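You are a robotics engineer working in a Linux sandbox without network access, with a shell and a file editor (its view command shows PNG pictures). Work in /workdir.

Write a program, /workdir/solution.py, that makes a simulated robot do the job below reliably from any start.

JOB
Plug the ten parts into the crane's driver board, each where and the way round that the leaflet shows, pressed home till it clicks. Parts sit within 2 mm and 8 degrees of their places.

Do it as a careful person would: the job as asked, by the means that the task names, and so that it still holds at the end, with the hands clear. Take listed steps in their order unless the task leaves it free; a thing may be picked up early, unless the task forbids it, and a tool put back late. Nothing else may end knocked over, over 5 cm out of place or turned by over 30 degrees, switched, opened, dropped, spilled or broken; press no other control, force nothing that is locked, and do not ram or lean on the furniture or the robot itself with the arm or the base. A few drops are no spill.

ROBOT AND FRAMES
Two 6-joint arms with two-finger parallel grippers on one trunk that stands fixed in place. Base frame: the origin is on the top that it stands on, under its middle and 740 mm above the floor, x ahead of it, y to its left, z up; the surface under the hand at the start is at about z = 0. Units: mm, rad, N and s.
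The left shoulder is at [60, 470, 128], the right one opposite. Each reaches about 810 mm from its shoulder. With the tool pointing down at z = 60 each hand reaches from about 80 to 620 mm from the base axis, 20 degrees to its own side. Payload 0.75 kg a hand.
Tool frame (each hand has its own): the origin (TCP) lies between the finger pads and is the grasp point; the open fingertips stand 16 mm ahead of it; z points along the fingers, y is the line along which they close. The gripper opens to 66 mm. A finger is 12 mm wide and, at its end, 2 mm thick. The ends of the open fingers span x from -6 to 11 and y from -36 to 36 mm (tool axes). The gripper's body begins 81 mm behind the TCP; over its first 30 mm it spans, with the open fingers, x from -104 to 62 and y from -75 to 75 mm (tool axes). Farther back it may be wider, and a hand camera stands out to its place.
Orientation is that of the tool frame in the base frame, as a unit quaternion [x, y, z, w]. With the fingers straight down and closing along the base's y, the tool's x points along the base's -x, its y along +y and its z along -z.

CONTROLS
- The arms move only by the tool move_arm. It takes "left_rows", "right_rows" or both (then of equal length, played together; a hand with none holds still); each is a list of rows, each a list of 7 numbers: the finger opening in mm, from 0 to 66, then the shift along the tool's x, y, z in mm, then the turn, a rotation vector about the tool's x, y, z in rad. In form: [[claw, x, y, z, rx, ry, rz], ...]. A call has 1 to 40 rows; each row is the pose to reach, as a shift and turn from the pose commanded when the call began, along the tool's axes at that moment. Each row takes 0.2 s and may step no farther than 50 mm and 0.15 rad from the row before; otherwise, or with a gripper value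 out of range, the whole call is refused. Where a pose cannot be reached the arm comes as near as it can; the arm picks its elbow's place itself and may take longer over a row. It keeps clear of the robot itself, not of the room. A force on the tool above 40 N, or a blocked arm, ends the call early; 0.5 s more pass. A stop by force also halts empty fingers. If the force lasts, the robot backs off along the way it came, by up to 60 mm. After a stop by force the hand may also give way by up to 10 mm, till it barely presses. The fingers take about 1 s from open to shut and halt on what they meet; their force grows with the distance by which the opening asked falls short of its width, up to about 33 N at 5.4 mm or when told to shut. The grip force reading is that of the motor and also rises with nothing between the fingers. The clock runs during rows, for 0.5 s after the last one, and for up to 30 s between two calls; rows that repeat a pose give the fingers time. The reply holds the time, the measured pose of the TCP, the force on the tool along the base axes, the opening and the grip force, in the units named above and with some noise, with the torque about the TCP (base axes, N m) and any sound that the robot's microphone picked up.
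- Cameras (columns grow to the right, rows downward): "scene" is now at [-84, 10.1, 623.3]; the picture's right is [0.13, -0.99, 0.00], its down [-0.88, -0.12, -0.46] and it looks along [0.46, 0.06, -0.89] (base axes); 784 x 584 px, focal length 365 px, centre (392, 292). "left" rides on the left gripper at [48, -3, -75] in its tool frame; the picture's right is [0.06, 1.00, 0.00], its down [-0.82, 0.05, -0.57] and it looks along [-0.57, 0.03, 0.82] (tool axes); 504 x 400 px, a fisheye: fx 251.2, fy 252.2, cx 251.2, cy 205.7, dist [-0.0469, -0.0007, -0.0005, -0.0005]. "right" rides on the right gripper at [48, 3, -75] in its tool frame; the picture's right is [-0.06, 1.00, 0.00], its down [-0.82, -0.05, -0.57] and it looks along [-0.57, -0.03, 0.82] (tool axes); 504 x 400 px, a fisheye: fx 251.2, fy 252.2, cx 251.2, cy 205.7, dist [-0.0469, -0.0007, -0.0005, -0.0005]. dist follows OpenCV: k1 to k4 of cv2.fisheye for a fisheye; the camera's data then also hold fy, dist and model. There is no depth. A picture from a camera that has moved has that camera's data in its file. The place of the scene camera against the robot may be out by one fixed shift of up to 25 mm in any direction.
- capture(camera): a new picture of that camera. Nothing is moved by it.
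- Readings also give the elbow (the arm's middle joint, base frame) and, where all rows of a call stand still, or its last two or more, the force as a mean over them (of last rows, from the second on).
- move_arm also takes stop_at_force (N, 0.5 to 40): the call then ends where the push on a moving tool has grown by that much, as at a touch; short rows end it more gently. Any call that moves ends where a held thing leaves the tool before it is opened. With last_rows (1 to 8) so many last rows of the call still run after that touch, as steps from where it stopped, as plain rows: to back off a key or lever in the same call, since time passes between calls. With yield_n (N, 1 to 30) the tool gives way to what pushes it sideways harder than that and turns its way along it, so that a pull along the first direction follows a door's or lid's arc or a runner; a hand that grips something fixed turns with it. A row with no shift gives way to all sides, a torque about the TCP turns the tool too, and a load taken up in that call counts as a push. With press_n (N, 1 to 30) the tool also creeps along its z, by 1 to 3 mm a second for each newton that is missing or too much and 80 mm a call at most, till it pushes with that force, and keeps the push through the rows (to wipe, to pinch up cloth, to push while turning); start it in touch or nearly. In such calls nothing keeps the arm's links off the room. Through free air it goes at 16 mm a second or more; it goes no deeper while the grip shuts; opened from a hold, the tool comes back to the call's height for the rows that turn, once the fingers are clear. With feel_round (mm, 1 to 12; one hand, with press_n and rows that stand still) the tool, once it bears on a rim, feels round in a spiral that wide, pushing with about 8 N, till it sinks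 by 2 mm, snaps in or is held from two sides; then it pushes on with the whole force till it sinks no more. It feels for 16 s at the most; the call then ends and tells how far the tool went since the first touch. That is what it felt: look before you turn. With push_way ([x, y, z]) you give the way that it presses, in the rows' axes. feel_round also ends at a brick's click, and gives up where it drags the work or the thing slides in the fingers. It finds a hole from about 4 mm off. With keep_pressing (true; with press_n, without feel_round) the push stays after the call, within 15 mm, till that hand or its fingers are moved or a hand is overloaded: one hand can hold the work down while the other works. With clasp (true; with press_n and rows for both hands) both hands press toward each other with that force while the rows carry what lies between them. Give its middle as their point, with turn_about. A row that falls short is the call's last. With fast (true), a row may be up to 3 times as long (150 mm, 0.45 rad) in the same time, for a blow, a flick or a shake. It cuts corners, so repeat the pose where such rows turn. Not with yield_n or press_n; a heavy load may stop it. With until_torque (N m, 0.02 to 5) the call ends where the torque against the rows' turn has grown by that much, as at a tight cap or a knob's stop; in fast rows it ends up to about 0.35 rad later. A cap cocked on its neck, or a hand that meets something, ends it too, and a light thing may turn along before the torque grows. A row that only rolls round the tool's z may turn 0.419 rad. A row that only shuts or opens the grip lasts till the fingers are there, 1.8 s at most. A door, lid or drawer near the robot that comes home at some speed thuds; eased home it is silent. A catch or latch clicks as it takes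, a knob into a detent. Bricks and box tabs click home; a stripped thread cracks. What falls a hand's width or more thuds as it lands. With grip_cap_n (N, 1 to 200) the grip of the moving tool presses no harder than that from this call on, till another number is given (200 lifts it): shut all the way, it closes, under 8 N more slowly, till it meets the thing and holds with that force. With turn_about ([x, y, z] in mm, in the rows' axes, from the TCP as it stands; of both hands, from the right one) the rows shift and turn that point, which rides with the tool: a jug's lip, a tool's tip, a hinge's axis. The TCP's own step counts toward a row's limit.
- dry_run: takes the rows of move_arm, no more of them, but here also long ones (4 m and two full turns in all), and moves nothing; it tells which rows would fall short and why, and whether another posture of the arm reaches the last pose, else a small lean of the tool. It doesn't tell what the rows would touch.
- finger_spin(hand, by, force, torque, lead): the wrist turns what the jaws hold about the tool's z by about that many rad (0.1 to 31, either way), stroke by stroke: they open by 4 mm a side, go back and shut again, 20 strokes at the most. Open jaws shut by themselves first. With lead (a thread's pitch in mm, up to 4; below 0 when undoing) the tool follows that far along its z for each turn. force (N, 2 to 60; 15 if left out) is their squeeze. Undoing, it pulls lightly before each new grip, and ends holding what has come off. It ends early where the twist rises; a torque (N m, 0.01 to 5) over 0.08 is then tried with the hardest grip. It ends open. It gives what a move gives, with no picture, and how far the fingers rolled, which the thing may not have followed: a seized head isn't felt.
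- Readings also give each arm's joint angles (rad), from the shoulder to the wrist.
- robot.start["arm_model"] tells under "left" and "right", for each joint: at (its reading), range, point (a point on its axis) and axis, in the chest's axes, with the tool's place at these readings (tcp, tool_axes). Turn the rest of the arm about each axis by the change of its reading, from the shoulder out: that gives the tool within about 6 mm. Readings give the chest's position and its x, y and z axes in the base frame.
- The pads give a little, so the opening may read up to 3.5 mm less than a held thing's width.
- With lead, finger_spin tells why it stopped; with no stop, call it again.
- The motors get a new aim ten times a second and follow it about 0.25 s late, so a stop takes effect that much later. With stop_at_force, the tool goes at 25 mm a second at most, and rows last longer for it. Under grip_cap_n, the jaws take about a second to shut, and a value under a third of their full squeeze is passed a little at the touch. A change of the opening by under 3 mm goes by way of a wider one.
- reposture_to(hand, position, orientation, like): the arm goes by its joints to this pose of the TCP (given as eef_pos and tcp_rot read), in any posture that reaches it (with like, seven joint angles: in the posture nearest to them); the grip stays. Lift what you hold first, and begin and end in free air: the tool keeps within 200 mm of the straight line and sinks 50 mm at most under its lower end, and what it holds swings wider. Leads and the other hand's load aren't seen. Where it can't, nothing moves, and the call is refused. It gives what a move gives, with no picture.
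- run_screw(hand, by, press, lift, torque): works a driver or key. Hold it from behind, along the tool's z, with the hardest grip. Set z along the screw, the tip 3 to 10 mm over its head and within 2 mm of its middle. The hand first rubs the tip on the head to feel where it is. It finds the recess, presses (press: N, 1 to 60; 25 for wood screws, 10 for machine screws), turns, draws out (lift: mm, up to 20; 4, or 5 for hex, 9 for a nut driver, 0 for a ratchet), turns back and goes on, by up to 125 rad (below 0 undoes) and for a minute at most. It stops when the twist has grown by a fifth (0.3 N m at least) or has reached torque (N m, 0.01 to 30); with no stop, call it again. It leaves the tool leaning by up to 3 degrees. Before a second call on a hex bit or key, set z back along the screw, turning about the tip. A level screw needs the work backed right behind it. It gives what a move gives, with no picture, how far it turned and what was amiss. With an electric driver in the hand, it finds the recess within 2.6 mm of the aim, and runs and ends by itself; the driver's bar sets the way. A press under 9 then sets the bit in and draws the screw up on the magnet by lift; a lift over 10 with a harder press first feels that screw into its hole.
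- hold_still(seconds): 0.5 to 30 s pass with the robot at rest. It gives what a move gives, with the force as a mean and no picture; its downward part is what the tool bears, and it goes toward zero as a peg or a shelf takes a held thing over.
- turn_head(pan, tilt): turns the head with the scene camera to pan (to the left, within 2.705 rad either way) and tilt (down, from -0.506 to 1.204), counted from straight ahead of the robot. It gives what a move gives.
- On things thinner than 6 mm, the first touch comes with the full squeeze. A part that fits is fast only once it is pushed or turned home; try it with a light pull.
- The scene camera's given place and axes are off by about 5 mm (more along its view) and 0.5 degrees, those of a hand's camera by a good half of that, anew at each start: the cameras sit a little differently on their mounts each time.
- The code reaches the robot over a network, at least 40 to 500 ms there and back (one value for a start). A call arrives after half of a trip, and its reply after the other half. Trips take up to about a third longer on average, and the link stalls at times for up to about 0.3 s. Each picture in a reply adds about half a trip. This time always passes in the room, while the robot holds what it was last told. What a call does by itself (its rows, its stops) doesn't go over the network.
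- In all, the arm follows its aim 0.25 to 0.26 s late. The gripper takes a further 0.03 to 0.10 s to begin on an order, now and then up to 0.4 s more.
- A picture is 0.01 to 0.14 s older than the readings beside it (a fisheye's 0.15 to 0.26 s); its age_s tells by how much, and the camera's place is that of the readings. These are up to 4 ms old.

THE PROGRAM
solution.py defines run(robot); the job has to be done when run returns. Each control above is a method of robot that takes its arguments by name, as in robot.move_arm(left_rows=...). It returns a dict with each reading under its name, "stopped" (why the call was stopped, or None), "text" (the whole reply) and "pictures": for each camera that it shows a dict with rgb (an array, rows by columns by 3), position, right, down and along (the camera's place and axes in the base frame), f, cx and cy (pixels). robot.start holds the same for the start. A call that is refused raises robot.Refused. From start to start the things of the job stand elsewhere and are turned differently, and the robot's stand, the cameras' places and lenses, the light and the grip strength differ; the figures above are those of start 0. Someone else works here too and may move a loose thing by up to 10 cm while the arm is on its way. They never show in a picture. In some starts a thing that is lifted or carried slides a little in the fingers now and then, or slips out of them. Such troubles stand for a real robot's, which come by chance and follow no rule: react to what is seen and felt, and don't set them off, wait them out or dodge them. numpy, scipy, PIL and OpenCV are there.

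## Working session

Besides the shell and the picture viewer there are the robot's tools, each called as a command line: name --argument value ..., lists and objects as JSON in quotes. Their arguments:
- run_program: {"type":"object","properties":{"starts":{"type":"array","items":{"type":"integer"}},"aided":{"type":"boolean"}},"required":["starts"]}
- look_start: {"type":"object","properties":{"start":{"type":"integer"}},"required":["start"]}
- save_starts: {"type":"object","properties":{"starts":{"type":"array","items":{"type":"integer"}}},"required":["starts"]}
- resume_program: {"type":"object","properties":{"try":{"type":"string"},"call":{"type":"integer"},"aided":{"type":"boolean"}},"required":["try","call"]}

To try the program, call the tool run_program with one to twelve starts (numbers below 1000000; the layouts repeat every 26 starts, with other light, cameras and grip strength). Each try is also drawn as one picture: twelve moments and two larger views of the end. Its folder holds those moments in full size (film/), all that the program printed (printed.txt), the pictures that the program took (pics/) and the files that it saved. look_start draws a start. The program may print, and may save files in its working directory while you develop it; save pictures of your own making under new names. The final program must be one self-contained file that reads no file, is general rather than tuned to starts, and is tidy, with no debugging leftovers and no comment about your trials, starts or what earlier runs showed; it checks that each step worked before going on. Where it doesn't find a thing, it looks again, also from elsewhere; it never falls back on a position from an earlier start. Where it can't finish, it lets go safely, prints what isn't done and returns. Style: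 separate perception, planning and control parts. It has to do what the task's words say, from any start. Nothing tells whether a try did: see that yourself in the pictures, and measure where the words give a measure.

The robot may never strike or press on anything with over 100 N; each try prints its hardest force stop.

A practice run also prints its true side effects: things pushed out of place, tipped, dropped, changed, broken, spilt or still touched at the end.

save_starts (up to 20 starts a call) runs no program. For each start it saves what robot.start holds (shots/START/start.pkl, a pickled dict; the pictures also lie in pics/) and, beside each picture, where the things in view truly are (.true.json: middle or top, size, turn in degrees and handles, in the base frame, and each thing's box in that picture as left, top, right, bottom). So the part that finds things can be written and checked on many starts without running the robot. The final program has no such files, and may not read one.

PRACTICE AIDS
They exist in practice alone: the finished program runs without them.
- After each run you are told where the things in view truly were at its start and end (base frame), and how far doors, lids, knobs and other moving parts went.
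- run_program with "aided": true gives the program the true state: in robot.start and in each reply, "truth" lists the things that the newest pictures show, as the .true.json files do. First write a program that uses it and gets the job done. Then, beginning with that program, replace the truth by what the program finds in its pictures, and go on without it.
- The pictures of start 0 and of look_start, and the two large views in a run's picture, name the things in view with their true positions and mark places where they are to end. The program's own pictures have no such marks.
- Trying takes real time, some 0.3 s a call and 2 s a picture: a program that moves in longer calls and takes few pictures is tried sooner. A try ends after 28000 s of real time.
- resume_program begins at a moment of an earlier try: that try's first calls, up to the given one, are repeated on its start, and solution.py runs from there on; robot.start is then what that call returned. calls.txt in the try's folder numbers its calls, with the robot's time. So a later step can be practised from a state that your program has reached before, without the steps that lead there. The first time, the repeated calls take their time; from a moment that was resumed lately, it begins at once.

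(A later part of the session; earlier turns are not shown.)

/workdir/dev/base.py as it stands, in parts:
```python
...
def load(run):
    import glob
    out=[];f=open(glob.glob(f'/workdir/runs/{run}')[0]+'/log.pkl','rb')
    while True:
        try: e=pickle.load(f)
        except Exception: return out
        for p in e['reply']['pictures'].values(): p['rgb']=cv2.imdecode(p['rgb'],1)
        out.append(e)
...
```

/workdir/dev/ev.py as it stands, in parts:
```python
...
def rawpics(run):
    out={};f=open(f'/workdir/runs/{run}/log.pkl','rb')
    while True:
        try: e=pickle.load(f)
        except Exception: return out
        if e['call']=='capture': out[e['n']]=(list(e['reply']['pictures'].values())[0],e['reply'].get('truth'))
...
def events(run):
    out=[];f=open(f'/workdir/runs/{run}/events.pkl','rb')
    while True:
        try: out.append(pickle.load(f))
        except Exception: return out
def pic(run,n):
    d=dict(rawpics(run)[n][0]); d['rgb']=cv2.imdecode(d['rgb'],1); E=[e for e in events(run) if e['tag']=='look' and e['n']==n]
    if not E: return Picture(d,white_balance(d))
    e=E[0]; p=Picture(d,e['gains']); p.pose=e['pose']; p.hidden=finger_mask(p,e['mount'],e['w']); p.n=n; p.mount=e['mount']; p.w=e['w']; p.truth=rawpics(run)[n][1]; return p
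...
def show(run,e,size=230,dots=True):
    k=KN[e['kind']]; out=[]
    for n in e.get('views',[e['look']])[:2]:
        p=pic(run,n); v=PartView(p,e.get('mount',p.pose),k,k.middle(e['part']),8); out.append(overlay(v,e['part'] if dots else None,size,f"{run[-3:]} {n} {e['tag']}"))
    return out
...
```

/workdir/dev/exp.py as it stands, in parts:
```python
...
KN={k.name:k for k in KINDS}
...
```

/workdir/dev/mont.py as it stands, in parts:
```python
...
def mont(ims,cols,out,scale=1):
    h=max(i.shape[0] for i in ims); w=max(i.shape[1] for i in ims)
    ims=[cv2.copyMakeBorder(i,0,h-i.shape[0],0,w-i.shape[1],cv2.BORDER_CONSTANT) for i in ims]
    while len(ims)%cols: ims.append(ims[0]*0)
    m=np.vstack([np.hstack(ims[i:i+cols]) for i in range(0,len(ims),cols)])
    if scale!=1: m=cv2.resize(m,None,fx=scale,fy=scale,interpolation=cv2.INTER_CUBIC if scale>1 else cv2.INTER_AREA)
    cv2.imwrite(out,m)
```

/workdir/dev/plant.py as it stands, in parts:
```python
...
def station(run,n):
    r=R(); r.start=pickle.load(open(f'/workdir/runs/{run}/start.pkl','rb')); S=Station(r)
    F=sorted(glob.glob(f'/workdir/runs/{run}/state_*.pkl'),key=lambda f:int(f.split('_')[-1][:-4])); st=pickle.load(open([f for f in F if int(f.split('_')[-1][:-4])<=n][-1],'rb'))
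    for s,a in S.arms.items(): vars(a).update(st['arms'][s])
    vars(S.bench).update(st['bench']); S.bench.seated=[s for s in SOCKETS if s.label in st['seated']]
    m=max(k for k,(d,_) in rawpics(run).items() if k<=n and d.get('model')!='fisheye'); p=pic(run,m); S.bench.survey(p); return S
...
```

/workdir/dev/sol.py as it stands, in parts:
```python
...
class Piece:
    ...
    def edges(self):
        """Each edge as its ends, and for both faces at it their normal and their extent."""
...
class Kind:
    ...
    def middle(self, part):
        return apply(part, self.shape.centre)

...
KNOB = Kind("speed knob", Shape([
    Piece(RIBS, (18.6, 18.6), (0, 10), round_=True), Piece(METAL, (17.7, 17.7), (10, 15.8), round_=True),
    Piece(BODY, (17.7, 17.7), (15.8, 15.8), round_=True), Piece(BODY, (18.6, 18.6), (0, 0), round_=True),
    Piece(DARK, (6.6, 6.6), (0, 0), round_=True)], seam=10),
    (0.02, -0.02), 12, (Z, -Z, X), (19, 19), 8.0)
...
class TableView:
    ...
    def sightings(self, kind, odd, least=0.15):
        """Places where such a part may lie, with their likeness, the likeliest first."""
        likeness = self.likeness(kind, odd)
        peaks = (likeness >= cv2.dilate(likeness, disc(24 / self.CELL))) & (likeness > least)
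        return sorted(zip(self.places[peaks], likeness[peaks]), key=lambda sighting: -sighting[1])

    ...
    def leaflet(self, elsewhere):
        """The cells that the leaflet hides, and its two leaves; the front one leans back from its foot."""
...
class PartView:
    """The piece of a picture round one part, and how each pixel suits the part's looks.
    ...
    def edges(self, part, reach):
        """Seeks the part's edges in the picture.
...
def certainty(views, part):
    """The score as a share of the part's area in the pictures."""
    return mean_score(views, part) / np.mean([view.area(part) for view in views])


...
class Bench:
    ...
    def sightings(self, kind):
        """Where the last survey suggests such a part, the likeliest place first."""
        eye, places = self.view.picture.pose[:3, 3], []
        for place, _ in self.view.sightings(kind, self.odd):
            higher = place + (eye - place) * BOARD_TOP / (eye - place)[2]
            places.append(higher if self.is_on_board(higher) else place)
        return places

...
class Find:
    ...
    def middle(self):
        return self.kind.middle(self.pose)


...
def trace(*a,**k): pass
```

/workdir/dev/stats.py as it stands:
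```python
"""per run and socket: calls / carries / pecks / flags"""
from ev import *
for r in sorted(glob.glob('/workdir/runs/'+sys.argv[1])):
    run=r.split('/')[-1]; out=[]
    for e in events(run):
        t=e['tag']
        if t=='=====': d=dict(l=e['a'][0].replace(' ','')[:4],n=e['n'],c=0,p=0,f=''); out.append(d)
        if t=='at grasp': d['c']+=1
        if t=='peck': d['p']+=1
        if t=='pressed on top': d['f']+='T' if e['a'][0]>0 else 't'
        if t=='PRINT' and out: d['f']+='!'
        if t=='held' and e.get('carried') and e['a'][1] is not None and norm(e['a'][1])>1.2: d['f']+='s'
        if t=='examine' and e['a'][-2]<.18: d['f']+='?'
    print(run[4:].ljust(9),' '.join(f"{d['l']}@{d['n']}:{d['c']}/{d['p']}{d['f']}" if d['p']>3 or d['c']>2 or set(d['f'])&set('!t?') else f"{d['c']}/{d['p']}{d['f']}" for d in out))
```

View /tmp/a.png

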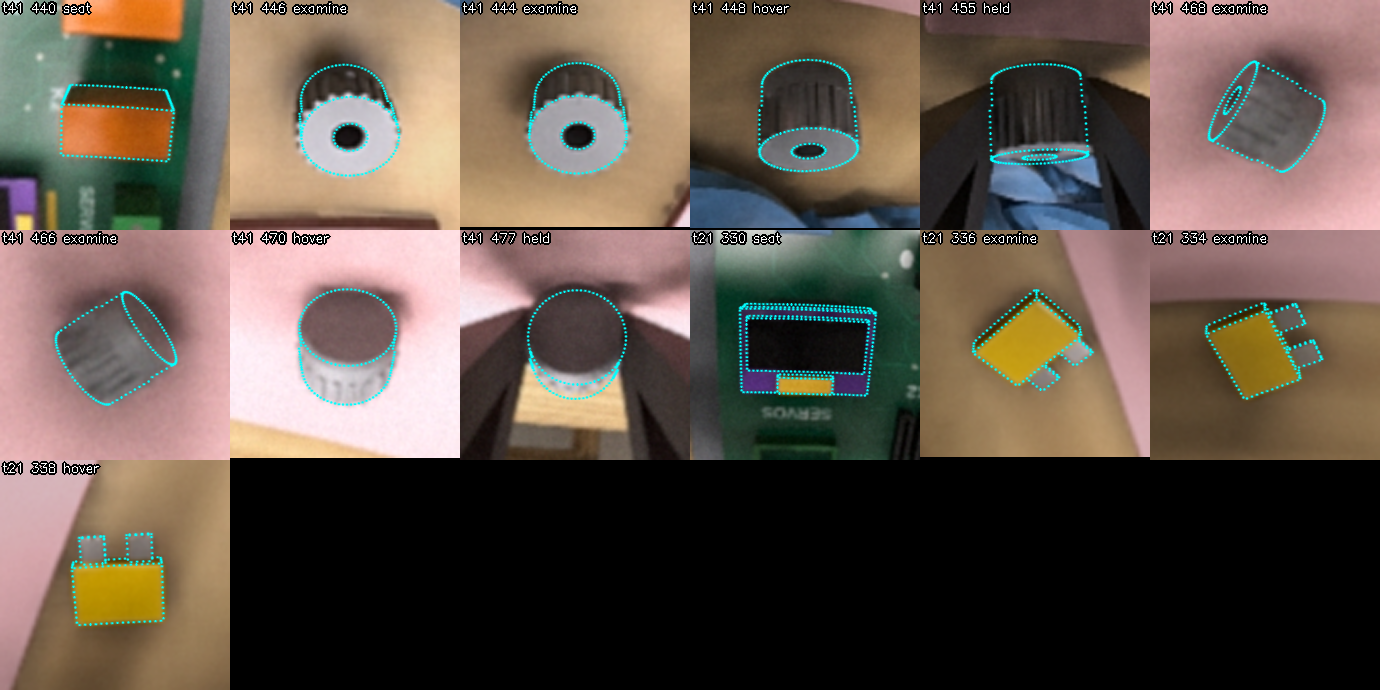

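```bash
cd /workdir && cat > /tmp/t.py <<'E'
from ev import *
from plant import station
run='019_start41'; ims=[]
for e in events(run):
    if 'part' in e and 500<=e['n']<=580: ims+=show(run,e)
S=station(run,489); v=S.bench.view
print([p.round() for p in S.bench.sightings(KNOB)],[(p.round(),round(float(l),2)) for p,l in v.sightings(KNOB,S.bench.odd,0.02)], S.bench.leaflet[0])
mont(ims[:18],6,'/tmp/a.png'); a=cv2.imread('/tmp/a.png')
b=cv2.resize(v.picture.rgb[200:430,230:575,::-1],None,fx=4,fy=4,interpolation=cv2.INTER_CUBIC)
cv2.imwrite('/tmp/a.png',np.vstack([a,b]))
E
./py /tmp/t.py
```

```text
[] [(array([280.,  22.,   8.]), 0.13), (array([ 344., -402.,    8.]), 0.11), (array([388.,  -6.,   8.]), 0.1), (array([388., 338.,   8.]), 0.06), (array([390., 270.,   8.]), 0.06), (array([204.,  70.,   8.]), 0.03)] (array([[  0.84,   0.  ,   0.54, 466.  ],
       [  0.  ,   1.  ,   0.  ,   0.  ],
       [ -0.54,   0.  ,   0.84,   0.  ],
       [  0.  ,   0.  ,   0.  ,   1.  ]]), array([  0., -26.,   0.]), array([ 40., 394., 330.]))
```

View /tmp/a.png

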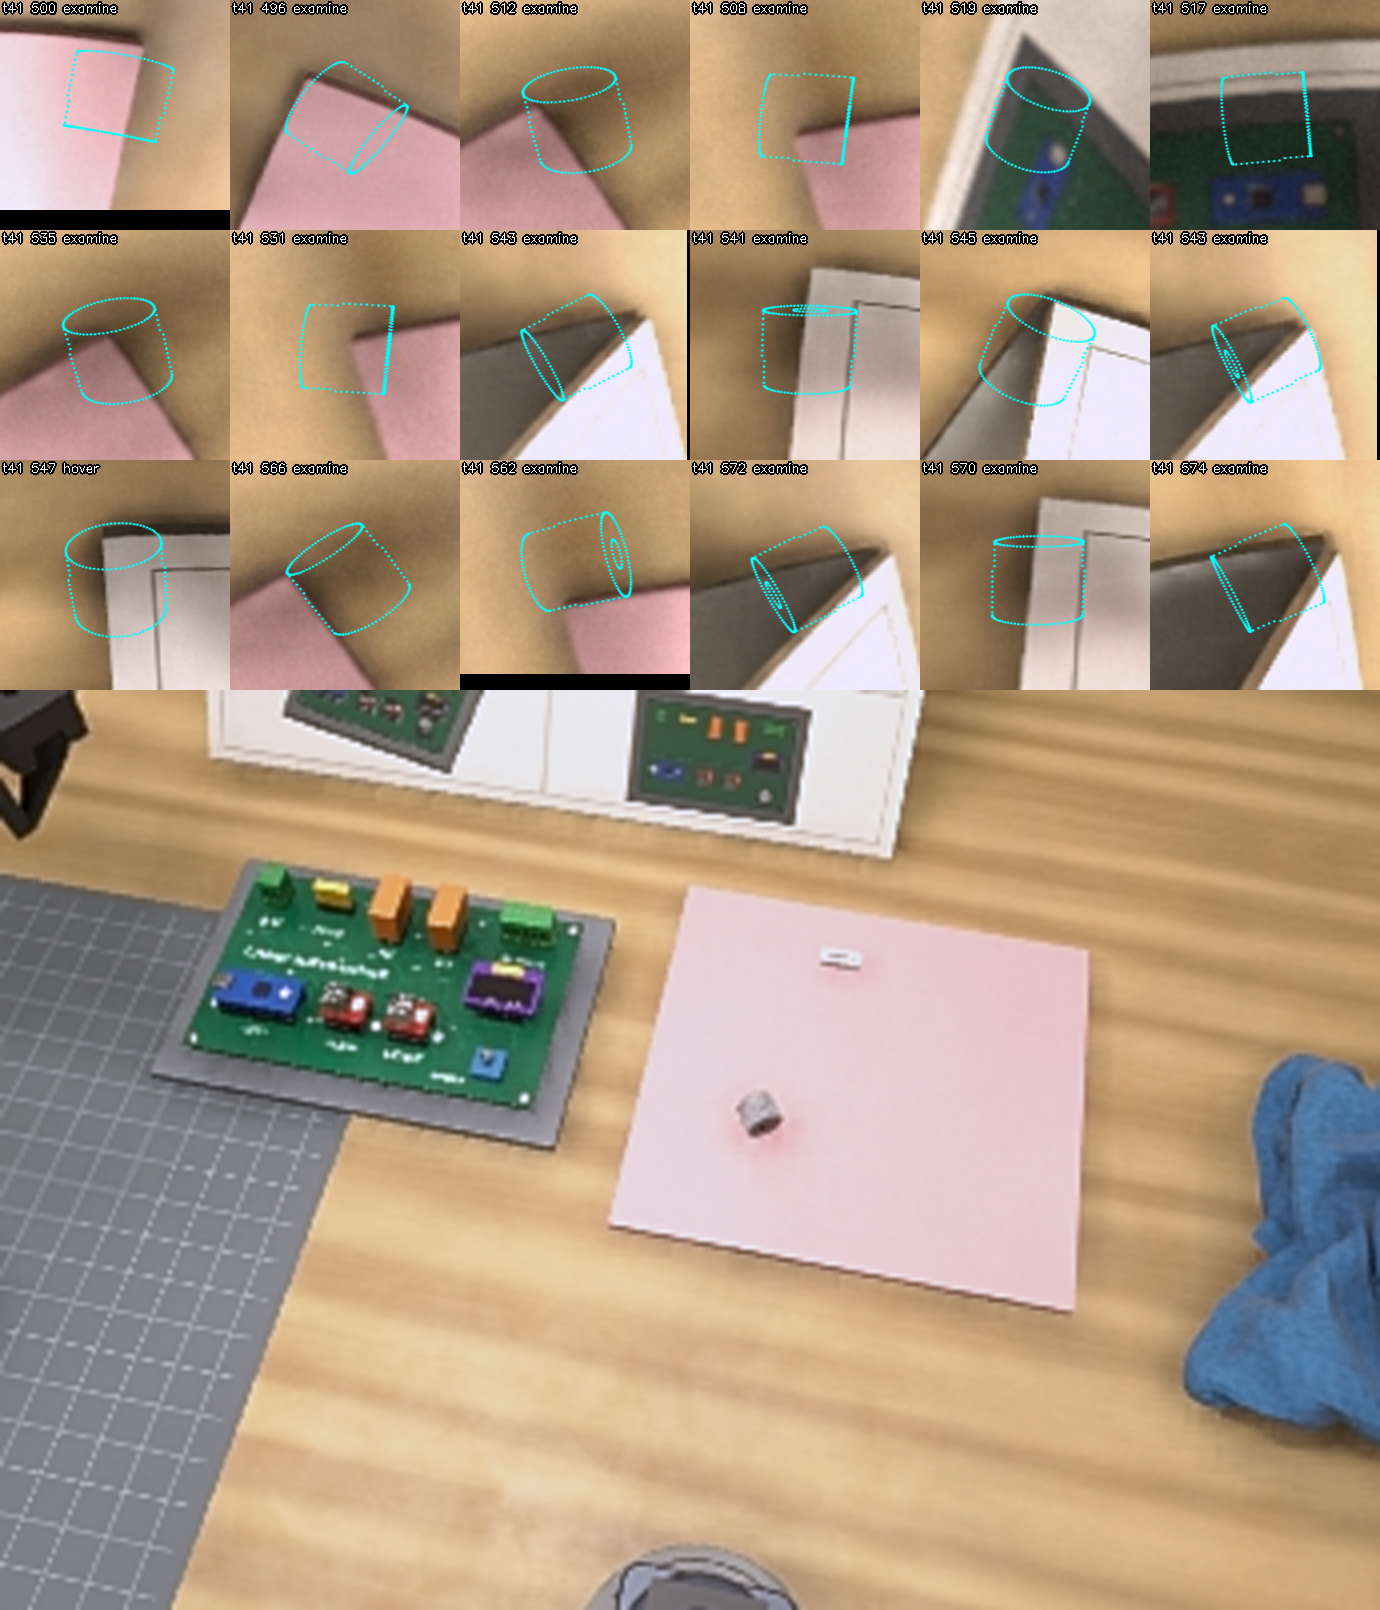

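```bash
cd /workdir && cat > dev/edget.py <<'E'
from ev import *
def sup(v,part):
    miss,_,w,c=v.edges(part,1.5); return np.sum(w*c*np.exp(-(miss/0.9)**2))/(w.sum()+1e-9)
R={}
for r in sorted(glob.glob('/workdir/runs/'+sys.argv[1])):
    run=r.split('/')[-1]
    for e in events(run):
        if e['tag'] in('examine','hover','held'):
            k=KN[e['kind']]; V=[PartView(p,e.get('mount',p.pose),k,k.middle(e['part']),12) for p in (pic(run,n) for n in e.get('views',[e['look']]))]
            R.setdefault((e['tag'],k.name),[]).append((round(np.mean([sup(v,e['part']) for v in V]),2),round(certainty(V,e['part']),2),run[:3]+run[9:],e['n']))
for k in sorted(R):
    L=sorted(R[k]); print(k[0],k[1][:9],len(L),'med',L[len(L)//2][0],' '.join('%.2f/%.2f@%s:%d'%x for x in L[:13 if 'knob' in k[1] and k[0]=='examine' else 5]))
E
./py dev/edget.py '01[69]_*'
```

```text
examine amplifier 106 med 0.4 0.07/-0.55@01942:138 0.08/-0.44@01942:143 0.09/-0.51@01613:142 0.09/-0.47@01616:130 0.11/-0.13@01942:147
examine display m 38 med 0.45 0.07/-0.67@0164:202 0.08/-0.36@01929:274 0.34/0.51@01921:270 0.35/0.52@01923:224 0.35/0.53@0163:169
examine flat fuse 57 med 0.47 0.28/0.86@01613:218 0.34/0.92@0163:239 0.34/0.92@0163:241 0.35/0.94@0163:237 0.37/0.86@01941:256
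examine long term 44 med 0.47 0.03/-1.16@01616:320 0.26/0.70@0164:309 0.31/0.66@01611:327 0.35/0.73@0164:336 0.37/0.69@01613:301
examine plug-in r 92 med 0.46 0.34/0.94@0163:381 0.34/1.02@01619:518 0.36/1.04@01613:364 0.36/1.04@01613:423 0.37/0.94@01611:441
examine processor 39 med 0.49 0.08/-0.45@01921:42 0.09/-0.43@01613:45 0.34/0.67@01922:46 0.39/0.66@01611:42 0.41/0.74@0164:86
examine short ter 34 med 0.44 0.34/0.73@0163:306 0.36/0.59@01611:282 0.37/0.55@01619:336 0.39/0.65@01929:466 0.40/0.72@01616:286
examine speed kno 44 med 0.33 0.10/-0.12@01941:500 0.12/-0.02@01941:535 0.13/0.09@01941:512 0.14/0.22@01941:566 0.14/0.58@01941:574 0.15/0.46@01941:545 0.15/0.48@01941:576 0.15/0.51@01941:543 0.15/0.51@01941:572 0.19/0.63@01941:519 0.24/1.01@01619:579 0.27/0.97@01611:477 0.27/1.03@01941:468
held amplifier 112 med 0.39 0.07/-0.13@01942:161 0.10/-0.12@01930:201 0.22/0.35@01941:92 0.24/0.23@01620:88 0.24/0.39@01616:111
held display m 53 med 0.48 0.36/0.32@01942:234 0.39/0.53@01924:257 0.39/0.56@01613:200 0.40/0.60@01942:266 0.41/0.62@01613:197
held flat fuse 57 med 0.49 0.11/0.03@01620:184 0.25/0.15@01930:293 0.28/0.84@01620:212 0.30/0.69@0164:256 0.31/0.77@01941:265
held long term 61 med 0.48 0.23/0.54@0164:318 0.33/0.87@01941:354 0.34/0.77@01611:336 0.34/0.87@01613:315 0.35/0.90@01921:530
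held plug-in r 116 med 0.5 0.02/-1.06@01922:387 0.30/0.75@01611:392 0.33/0.98@0196:448 0.35/1.01@01941:383 0.36/0.93@0191:417
held processor 50 med 0.49 0.40/0.80@01619:56 0.41/0.81@01613:68 0.42/0.70@01923:75 0.42/0.81@01930:82 0.42/0.81@01941:62
held short ter 51 med 0.42 0.17/-0.44@01929:447 0.32/0.85@0191:308 0.33/0.62@01619:347 0.33/0.86@01616:300 0.35/0.88@01619:350
held speed kno 50 med 0.31 0.10/0.12@01941:477 0.21/0.61@01921:740 0.22/0.97@01616:485 0.23/-0.09@01930:501 0.24/0.65@01929:757
hover amplifier 71 med 0.45 0.23/0.14@01921:145 0.28/0.42@01941:155 0.30/0.29@01617:107 0.30/0.50@01618:74 0.31/0.40@01942:154
hover display m 31 med 0.45 0.37/0.49@01613:189 0.38/0.48@01921:274 0.39/0.48@0191:210 0.40/0.33@01923:229 0.40/0.51@01619:225
hover flat fuse 41 med 0.51 0.34/-0.44@01924:366 0.36/0.79@01941:258 0.37/0.85@01942:350 0.41/0.96@01620:177 0.42/0.93@0163:243
hover long term 38 med 0.55 0.31/0.78@0164:311 0.35/0.68@0164:338 0.41/0.98@01930:375 0.49/0.83@01620:332 0.49/0.98@01620:309
hover plug-in r 75 med 0.46 0.27/-0.12@01924:490 0.31/-0.37@01922:370 0.33/-0.12@01944:473 0.33/0.96@01611:385 0.37/1.00@01925:485
hover processor 29 med 0.55 0.46/0.67@01921:80 0.48/0.83@01930:74 0.50/0.88@01611:44 0.52/0.79@01616:67 0.52/0.79@01942:66
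hover short ter 30 med 0.51 0.40/0.30@01929:440 0.40/0.77@01619:340 0.43/0.86@01613:272 0.45/0.88@01929:471 0.45/0.89@01616:290
hover speed kno 32 med 0.33 0.10/0.03@01941:547 0.16/0.31@01941:578 0.22/0.89@01611:481 0.24/0.99@01944:588 0.26/0.35@01941:470
```

```bash
cd /workdir && ./py dev/ev.py 019_start42:138-170 019_start30:201,293,501 019_start22:370-400 019_start29:440-447 019_start21:145; W=150 ./tr 019_start22 380 405; W=150 ./tr 019_start25 100 190 | grep -A25 -B14 PRINT
```

```text
380 518s hover [-0.17 -1.11 0.00] 0.27 0.69
385 525s at grasp [-0.59 -0.76 0.67] 0.26
387 526s   readings -1.06 -1.06 -1.02
387 526s held 12.9 [0.00 0.00 0.00]
393 537s put [-0.04 0.45 -0.83]
400 550s examine plug-in relay left [296 18.0 20.0] [297 21.6 19.2] [0.00 0.00 1.00] 1.03 0.23
400 550s plan left final [-0.00 -0.00 1.00] w 14 along [0.00 -0.00 -1.00] [0.00 0.00 -1.00]
402 554s hover [-0.17 -0.08 0.02] 0.28 1.08
126 200s peck [0.00 0.00] [0.01 0.48 -4.7] 0
132 206s seat [-0.09 0.05 1.27] 0.76 0.59 0.27
132 206s ===== HOIST cpu 23
138 215s examine amplifier module left [284 30.0 8.0] [282 28.8 17.9] [-0.00 -0.00 1.00] 0.58 0.35
138 215s plan left final [-0.00 0.00 1.00] w 17 along [0.00 -0.00 -1.00] [-0.00 0.00 -1.00]
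140 220s hover [-0.39 -0.17 -0.04] 0.03 0.75
145 226s at grasp [0.62 0.41 0.21] -0.21
147 227s   readings 0.55 0.55 0.28
147 227s held 15.9 [-0.55 -0.29 -0.05]
150 232s   readings 0.46 0.46 0.31
150 232s held 15.9 [0.02 -0.02 -0.00]
156 239s peck [0.00 0.00] [2.15 -0.23 -5.4] 0
172 257s pressed on top 0
174 259s seat [-0.11 0.12 -1.82] 1.08 0.04 0.02
174 259s PRINT HOIST: the amplifier module is not home
182 272s examine amplifier module left [335 207 27.0] [333 208 31.7] [0.00 0.00 1.00] 0.58 0.28
182 272s plan left final [-0.00 0.00 1.00] w 17 along [-0.00 -0.00 -1.00] [0.00 -0.00 -1.00]
184 277s hover [-0.13 -0.09 0.04] 0.05 0.72
189 283s at grasp [-0.09 0.37 -0.63] 0.61
```

View /tmp/a.png

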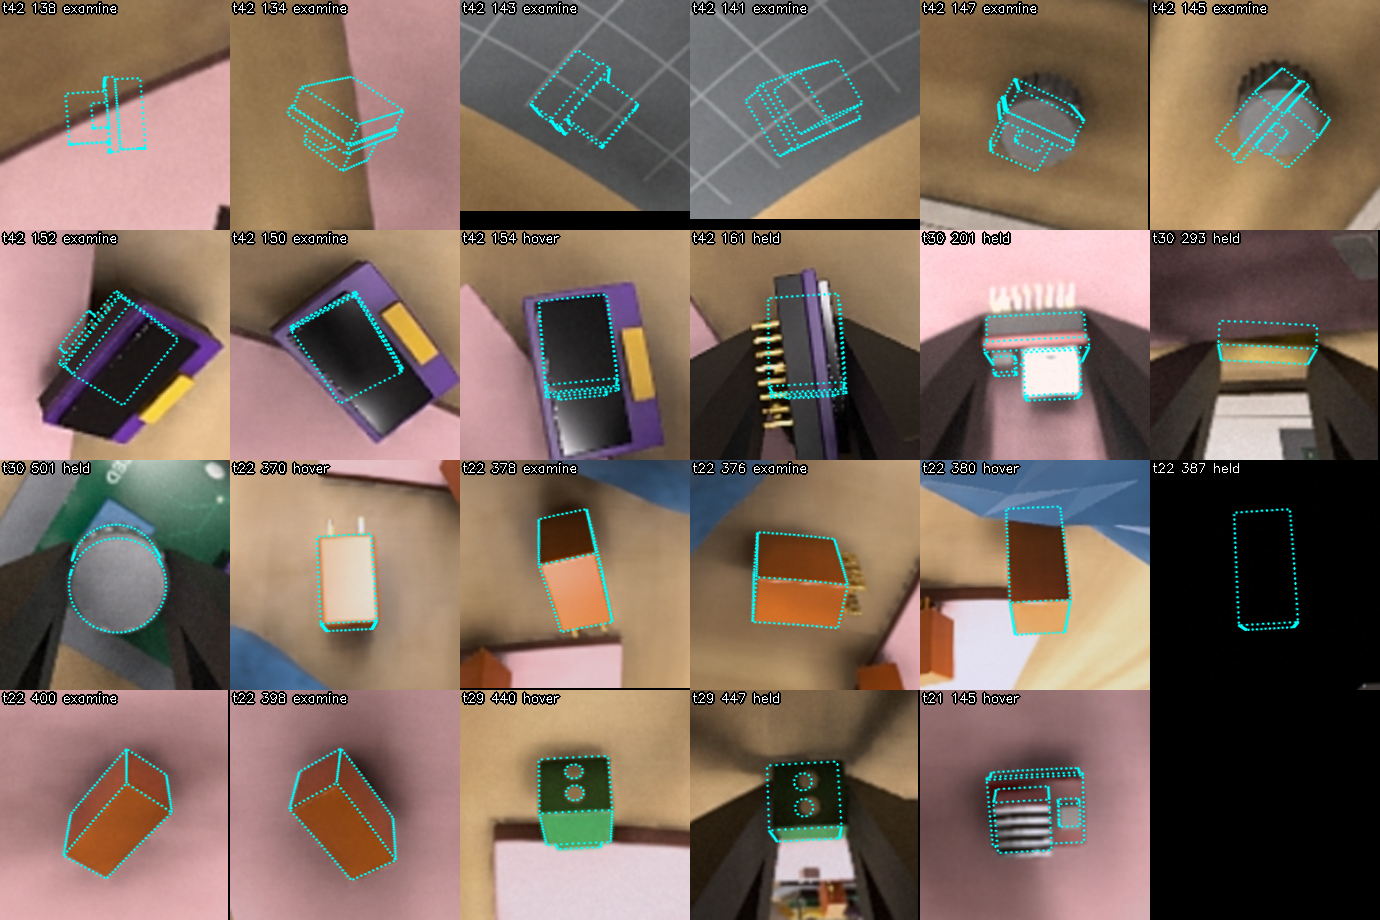

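```bash
cd /workdir && ./py dev/ev.py 019_start25:132,147-210; W=150 ./tr 019_start25 150 210 all | grep -v 'glide' | cut -c1-90
```

```text
150 232s   readings 0.46 0.46 0.31
150 232s held 15.9 [0.02 -0.02 -0.00]
150 232s board 26 [0.40 0.30 0.23]
152 235s     lower 6 [-0.95 1.28 7.5] [-0.22 -0.32 0.08] [1.00 -7.0 0.00 -3.0 -4.0 5.0] [2
153 236s     lower 4 [-0.91 1.16 4.5] [-0.06 -0.16 0.07] [1.00 -6.0 0.00 -4.0 -8.0 7.0] [2
154 236s     lower 2 [0.11 0.23 1.92] [-0.15 -0.24 0.07] [1.00 -6.0 0.00 -5.0 -8.0 8.0] [2
155 238s     lower -3.5 [2.21 -1.40 -2.03] [-0.48 -0.55 0.06] [1.00 -6.0 0.00 -7.0 -1.00 9
156 239s     lower -6 [2.15 -0.23 -5.4] [-0.08 -0.14 -0.27] [1.00 -6.0 0.00 -11.0 4.0 9.0]
156 239s peck [0.00 0.00] [2.15 -0.23 -5.4] 0
157 239s   press 7 [1.97 -0.03 -0.24] [-0.08 0.03 -0.11] 0
158 240s   press 12 [1.93 -0.04 -0.36] [-0.33 0.28 -0.20] 0
161 244s released 0
165 250s     lower 7.0 [-0.15 1.44 6.5] [-0.20 -0.22 0.02] [3.0 -7.0 1.00 -6.0 -6.0 7.0] [
166 251s     lower -1 [1.31 -1.59 0.74] [-0.70 -0.20 0.08] [3.0 -7.0 1.00 -5.0 0.00 8.0] [
167 252s   press 10 [1.27 -1.72 0.33] [-0.78 -0.12 0.08] 0
168 253s   press 15 [1.29 -1.67 0.21] [-0.94 0.06 0.08] 0
169 254s   press 20 [1.20 -1.87 0.31] [-0.94 0.06 -0.00] 0
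170 255s   press 25 [1.10 -1.87 0.21] [-0.94 0.06 -0.00] 0
172 257s pressed on top 0
174 259s seat [-0.11 0.12 -1.82] 1.08 0.04 0.02
174 259s PRINT HOIST: the amplifier module is not home
182 272s examine amplifier module left [335 207 27.0] [333 208 31.7] [0.00 0.00 1.00] 0.58
182 272s plan left final [-0.00 0.00 1.00] w 17 along [-0.00 -0.00 -1.00] [0.00 -0.00 -1.0
184 277s hover [-0.13 -0.09 0.04] 0.05 0.72
187 281s     lower 5 [-1.21 -0.28 4.5] [-0.63 -0.10 -0.05] [1.00 -7.0 1.00 2.00 -2.00 3.0]
188 282s     lower 2.50 [-0.44 0.62 3.2] [-0.30 -0.26 -0.21] [1.00 -6.0 1.00 1.00 -4.0 0.0
189 283s     lower 0 [0.48 -0.20 0.61] [-0.39 -0.34 -0.14] [1.00 -6.0 1.00 1.00 -3.0 -1.00
189 283s at grasp [-0.09 0.37 -0.63] 0.61
191 285s   readings 0.47 0.47 0.26
191 285s held 15.9 [0.13 -0.15 0.08]
194 288s   readings 0.49 0.49 0.31
194 288s held 15.9 [-0.00 -0.06 0.01]
194 288s board 27 [-0.24 -0.20 -0.36]
196 291s     lower 6 [-0.61 0.35 5.6] [-0.28 -0.07 0.28] [2.00 -9.0 5.0 -6.0 -6.0 7.0] [-2
197 292s     lower 4 [0.01 -1.15 4.2] [-0.53 -0.31 -0.05] [2.00 -9.0 5.0 -4.0 -4.0 5.0] [-
198 292s     lower 2 [0.34 -1.49 2.08] [-0.61 -0.39 -0.06] [2.00 -8.0 5.0 -1.00 -1.00 3.0]
199 294s     lower -3.5 [0.70 -1.75 -0.51] [-0.54 -0.31 -0.06] [2.00 -9.0 5.0 2.00 4.0 1.0
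199 294s peck [0.00 0.00] [0.70 -1.75 -0.51] 0
200 296s     lower -3.5 [0.63 1.35 -0.59] [0.12 -0.31 -0.14] [2.00 -9.0 5.0 -3.0 3.0 2.00]
200 296s peck [0.00 0.00] [0.63 1.35 -0.59] 0
201 298s     lower -3.5 [0.41 -0.18 -1.07] [-0.38 -0.14 -0.06] [2.00 -9.0 5.0 -3.0 4.0 1.0
202 299s     lower -6 [-0.71 0.08 -4.7] [-0.05 0.19 -0.07] [2.00 -9.0 5.0 -2.00 3.0 -0.00]
202 299s peck [0.00 0.00] [-0.71 0.08 -4.7] 0
203 300s   press 7 [-0.52 0.08 0.30] [-0.06 0.19 -0.07] 1
206 304s released 1
208 305s seat [0.09 0.26 0.73] 0.92 0.75 0.53
208 305s ===== display cpu 29
```

View /tmp/a.png

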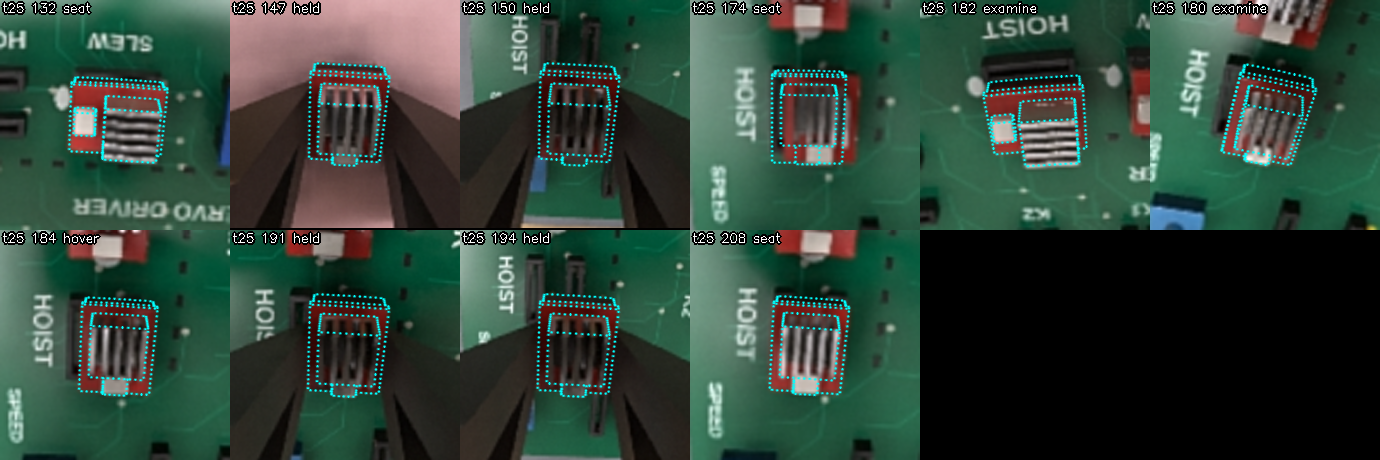

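```bash
cd /workdir && grep -h 'released' runs/01[469]_*/trace.txt | awk '{print $4}' | sort | uniq -c; grep -B3 -A12 'released 0' runs/01[469]_*/trace.txt | grep -v 'glide\|lower' | sed 's/runs.//;s/.trace.txt//' | cut -c1-110 | head -60; ./py dev/stats.py '019*'
```

```text
     20 0
    289 1
014_start0-214 356s peck [0.00 0.00] [-0.05 -0.96 -2.93] 0
014_start0-215 357s   press 7 [-0.35 -0.67 0.56] [-0.22 -0.08 0.46] 0
014_start0-216 358s   press 12 [-0.38 -0.69 0.55] [-0.29 -0.01 0.55] 0
014_start0:219 361s released 0
014_start0-225 370s   press 10 [2.02 -1.13 -0.10] [-0.54 -0.94 -0.00] 1
014_start0-227 372s pressed on top 1
014_start0-229 374s seat [0.01 -0.15 0.09] 0.65 0.58 -0.05
014_start0-229 374s ===== FUSE cpu 19
014_start0-235 384s examine flat fuse right [554 -122 8.0] [556 -125 1.58] [-0.00 1.00 0.00] 0.95 0.18
014_start0-235 384s plan right [302 -76 8.3] [0.00 1.00 0.00] w 19 along [0.00 -0.97 0.26] [0.22 0.14 -0.97]
014_start0-237 387s hover [0.04 0.24 0.02] 0.63 0.95
--
014_start10-93 140s peck [0.00 0.00] [0.91 -0.62 -3.8] 0
014_start10-94 141s   press 7 [0.91 -0.65 2.22] [-0.19 -0.08 -0.00] 0
014_start10-95 141s   press 12 [0.88 -0.53 2.21] [-0.19 0.03 -0.00] 0
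014_start10:98 145s released 0
014_start10-105 153s pressed on top 1
014_start10-107 155s seat [-0.10 0.04 0.71] 0.96 0.65 0.29
014_start10-107 155s ===== HOIST cpu 10
014_start10-113 165s examine amplifier module left [154 -30.0 8.0] [155 -31.2 11.3] [0.00 0.00 1.00] 0.57 0.40
014_start10-113 165s plan left final [-0.00 -0.00 1.00] w 17 along [0.00 0.00 -1.00] [-0.00 0.00 -1.00]
014_start10-115 168s hover [0.06 0.34 0.03] 0.03 0.73
--
014_start10-130 187s peck [0.00 0.00] [-0.35 0.55 -3.4] 0
014_start10-131 188s   press 7 [-0.25 1.05 0.63] [0.03 -0.23 0.22] 0
014_start10-132 188s   press 12 [-0.16 1.16 0.56] [-0.14 -0.55 0.46] 0
014_start10:135 192s released 0
014_start10-142 200s pressed on top 1
014_start10-144 202s seat [-0.16 0.15 1.08] 0.56 0.66 0.40
014_start10-144 202s ===== display cpu 12
014_start10-150 211s examine display module right [246 -108 8.0] [254 -98 11.1] [-0.01 -0.30 0.95] 0.55 0.94
014_start10-150 211s plan left final [-0.00 0.00 1.00] w 38 along [0.00 0.00 -1.00] [0.28 -0.09 -0.95]
014_start10-155 223s examine display module left [252 -84 11.1] [252 -98 10.5] [0.01 -0.28 0.96] 0.61 0.92
014_start10-155 223s plan left final [-0.00 0.00 1.00] w 38 along [0.00 0.00 -1.00] [0.28 -0.07 -0.96]
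014_start10-157 230s hover [-0.07 0.08 -0.03] 0.42 0.60
--
014_start10-327 480s peck [-0.15 0.60] [-0.47 0.44 -3.1] 0
014_start10-328 481s   press 7 [-0.23 0.23 0.97] [-0.64 0.11 0.04] 1
014_start10:331 484s released 0
014_start10-337 492s   press 10 [0.42 -0.42 0.86] [-1.05 -0.26 0.14] 1
014_start10-339 495s pressed on top 1
014_start10-341 497s seat [-0.76 0.20 1.36] 1.77 1.30 1.30
014_start10-341 497s ===== K1 cpu 30
014_start10-347 506s examine plug-in relay right [478 -242 8.0] [468 -242 14.8] [-0.00 -0.00 1.00] 1.06 0.26
014_start10-347 506s plan right [208 20.0 14.0] [-0.00 0.00 1.00] w 14 along [0.00 0.00 -1.00] [0.00 -0.00 -1.
014_start10-349 508s hover [-0.07 -0.03 -0.03] 0.16 1.08
--
014_start3-523 828s peck [0.15 0.00] [1.36 -0.94 -2.51] 0
014_start3-524 829s   press 7 [1.36 -0.94 3.3] [-0.18 -0.45 0.06] 0
014_start3-525 830s   press 12 [1.32 -0.83 3.3] [-0.18 -0.56 0.07] 0
014_start3:528 834s released 0
014_start3-534 841s   press 10 [-1.39 1.17 -8.8] [0.27 0.37 -0.09] 0
014_start3-536 843s pressed on top 0
014_start3-538 845s seat [0.03 0.01 0.35] 0.05 -1.09 -1.09
014_start3-538 845s PRINT K1: the plug-in relay is not home
014_start3-546 856s examine plug-in relay left [464 128 8.0] [465 133 14.4] [-0.00 1.00 -0.01] 1.03 0.19
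014_start3-546 856s plan left [216 20.0 13.8] [0.00 1.00 0.00] w 14 along [0.00 -1.00 -0.00] [0.01 0.00 -1.00]
014_start3-548 860s hover [-0.08 0.02 0.01] 0.68 1.06
--
014_start4-347 561s peck [0.00 0.00] [0.39 -0.76 -4.8] 0
start1    1/1T 2/1 2/1 1/2 2/1 1/1 2/2 1/1 2/1 1/3
start21   CPU@36:2/1? SLEW@135:2/1!T 1/1 2/1 FUSE@330:4/0!!!! 2/1 SERV@462:2/13 2/2T K2@620:2/5 SPEE@688:2/1!
start22   1/1 2/1 2/1T 1/3T 1/1 1/1 1/2T K1@362:2/1! K2@423:2/9 1/1
start23   1/1s 2/1 HOIS@141:3/1 1/1 1/1 2/1s 1/2 1/3 2/1 1/1
start24   CPU@36:2/7 2/1 2/2 2/2 FUSE@304:2/5! 1/3 SERV@446:1/5 K1@480:2/2! 2/1 2/1
start25   2/1 SLEW@90:1/1? HOIS@132:2/4t! 1/1 1/2 2/1 SERV@334:2/4 2/2 1/1 SPEE@506:1/5
start29   1/2T 2/2 HOIS@152:3/1s disp@264:2/3? 2/1 2/1 2/1 2/2 2/1 2/2
start30   2/1s 1/1s HOIS@165:3/1 1/1 FUSE@272:2/2! 1/1 2/2 1/1 1/2 1/1
start41   1/2 2/1 1/1T 1/1 2/1 1/1 2/2 1/1 K2@397:1/6 SPEE@440:3/0!??!?!?!!
start42   2/2 1/1 HOIS@128:2/1????! disp@216:3/1 2/1 2/1 1/2s 2/1 2/1 1/3
start44   1/1 2/1 HOIS@119:3/5 1/1 1/2 1/1 2/2 K1@411:3/2! 1/1 2/1
start6    1/1 SLEW@66:2/1?! 1/1s 2/1s FUSE@262:1/4 1/1 SERV@326:1/6T 2/1 2/1 1/3
```

```bash
cd /workdir && python3 - <<'E'
import glob,re
for f in sorted(glob.glob('runs/01[469]_*/trace.txt')):
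    L=open(f).read().split('\n'); lab=''
    for i,l in enumerate(L):
        if '=====' in l: lab=l.split('=====')[1].split('cpu')[0]
        if ' plan ' in l: pl=l.split(' w ')[1]
        if 'released 0' in l:
            top=[x for x in L[i:i+14] if 'pressed on top' in x][:1]; n=[x.split()[3] for x in L[i:i+12] if ' press ' in x]
            print(f.split('/')[1],lab,L[i-1].split('press')[1][:26],L[i-1][-1],'->',top[0][-1] if top else '?',n,pl[:4],pl.split('[')[-1])
E
```

```text
014_start0  display   12 [-0.38 -0.69 0.55] [-0 0 -> 1 ['10'] 26 a 0.20 -0.16 -0.97]
014_start10  SLEW   12 [0.88 -0.53 2.21] [-0. 0 -> 1 [] 22 a -0.00 0.00 -1.00]
014_start10  HOIST   12 [-0.16 1.16 0.56] [-0. 0 -> 1 [] 17 a -0.00 0.00 -1.00]
014_start10  SERVOS   7 [-0.23 0.23 0.97] [-0.6 1 -> 1 ['10'] 14 a 0.23 -0.12 -0.97]
014_start3  K1   12 [1.32 -0.83 3.3] [-0.1 0 -> 0 ['10'] 14 a 0.00 0.00 -1.00]
014_start4  FUSE   12 [-0.41 -0.43 0.65] [-0 0 -> 0 ['10'] 19 a 0.63 -0.33 -0.71]
014_start7  SLEW   12 [0.73 0.05 1.10] [0.49 0 -> 1 ['10'] 22 a 0.24 -0.10 -0.97]
016_start13  SLEW   12 [-0.19 -0.28 1.63] [0. 0 -> 1 ['10'] 17 a 0.11 -0.24 -0.97]
016_start15  K1   12 [-0.51 0.38 0.56] [0.0 1 -> 1 ['10'] 14 a 0.00 0.00 -1.00]
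016_start3  CPU   12 [-0.49 0.24 0.08] [-0. 0 -> 1 [] 20 a -0.00 -0.00 -1.00]
019_start1  CPU   12 [-0.85 -0.61 -0.44] [- 0 -> 1 ['10'] 20 a 0.00 0.01 -1.00]
019_start21  SLEW   7 [0.03 -1.17 -0.71] [-0. 1 -> 1 [] 17 a -0.00 0.00 -1.00]
019_start21  K1   7 [0.13 0.07 0.26] [-0.57 1 -> 1 ['10'] 14 a 0.00 0.00 -1.00]
019_start22  HOIST   7 [0.23 0.27 1.46] [-0.59 1 -> 1 [] 17 a 0.00 0.00 -1.00]
019_start22  display   7 [0.05 0.76 0.58] [0.41  1 -> 1 [] 26 a 0.00 0.00 -1.00]
019_start22  SERVOS   7 [0.59 0.46 1.18] [-0.32 1 -> 1 ['10'] 14 a 0.03 -0.24 -0.97]
019_start25  HOIST   12 [1.93 -0.04 -0.36] [-0 0 -> 0 ['10', '15', '20', '25'] 17 a -0.00 0.00 -1.00]
019_start29  CPU   12 [0.15 0.50 -0.17] [0.2 1 -> 1 ['10'] 20 a -0.00 0.00 -1.00]
019_start41  HOIST   12 [0.75 -0.18 1.21] [-0. 0 -> 1 [] 17 a -0.00 0.00 -1.00]
019_start6  SERVOS   7 [-0.33 0.28 1.07] [-0.0 1 -> 1 [] 14 a -0.00 -0.00 -1.00]
```

```bash
cd /workdir && cat > /tmp/t.py <<'E'
import glob,pickle,re,numpy as np
for r in sorted(glob.glob('/workdir/runs/01[469]_*')):
    f=open(r+'/log.pkl','rb'); L=[]
    while True:
        try: e=pickle.load(f)
        except Exception: break
        if e['call']=='move_arm': L.append(e)
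    for i,e in enumerate(L):
        if 'pop' in e['reply']['text'] or 'thud' in e['reply']['text']:
            print(r[-11:],' | '.join('%d z%.1f w%.0f F%s %s'%(x['n'],x['reply']['left_eef_pos'][2],x['reply']['left_grip_width'],np.round(x['reply']['left_ft_force']).astype(int),''.join(re.findall('heard:(.*)',x['reply']['text']))) for x in L[i-3:i+2]))
E
python3 /tmp/t.py
```

```text
014_start10 328 z44.6 w13 F[ 6 -6  8]  snap | 329 z44.6 w13 F[ 14 -13   8]  | 330 z42.5 w21 F[ 3 -4  3]  | 331 z78.1 w21 F[ 0  2 -8]  pop | 332 z90.5 w21 F[ 16 -14   1] 
016_start15 367 z52.8 w13 F[10 -9 10]  snap | 368 z52.7 w13 F[-3  0  3]  | 369 z51.6 w21 F[-1  0  4]  | 370 z87.5 w21 F[ -1   0 -10]  pop | 371 z98.0 w21 F[  1   1 -10] 
019_start21 206 z42.6 w16 F[ 8 -8 10]  snap | 207 z42.6 w16 F[1 0 6]  | 208 z41.2 w24 F[ 2 -1  5]  | 209 z75.9 w24 F[ 0  0 -9]  pop | 210 z91.9 w24 F[ 1 -1 -9] 
019_start21 607 z51.8 w13 F[ 11 -12  13]  snap | 608 z51.9 w13 F[ 6 -8  8]  | 609 z50.5 w21 F[ 1 -2  4]  | 610 z84.4 w21 F[ 0  0 -9]  pop | 611 z98.2 w21 F[ 2 -1 -9] 
019_start22 203 z45.1 w16 F[ 6 -5 11]  snap | 204 z45.0 w16 F[ 5 -3  6]  | 205 z43.0 w24 F[ 3 -4  5]  | 206 z79.8 w24 F[-2  2 -9]  pop | 207 z90.9 w24 F[-10  11  -4] 
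019_start22 242 z43.0 w25 F[ 8 -6 13]  snap | 243 z43.0 w25 F[ 7 -7  9]  | 244 z40.9 w33 F[ 3 -2  5]  | 245 z76.2 w33 F[-2  2 -9]  pop | 246 z84.6 w33 F[-7  7 -7] 
019_start22 349 z50.1 w13 F[0 2 9]  snap | 350 z50.1 w13 F[-5  5  5]  | 351 z46.7 w21 F[-7  9  0]  | 352 z81.6 w21 F[-2  3 -8]  pop | 353 z90.4 w21 F[ 14 -14   1] 
019_start29 72 z44.1 w19 F[ 9 -9 15]  snap | 73 z44.0 w19 F[ 6 -4  8]  | 74 z43.0 w27 F[ 3 -2  4]  | 75 z79.8 w27 F[-1  0 -9]  pop | 76 z85.2 w27 F[ -1   2 -10] 
/019_start6 355 z48.9 w13 F[ 6 -4 10]  snap | 356 z48.9 w13 F[ 3 -1  6]  | 357 z46.0 w21 F[ 1 -1  4]  | 358 z79.7 w21 F[ -2   2 -10]  pop | 359 z90.8 w21 F[-12  11  -3] 
```

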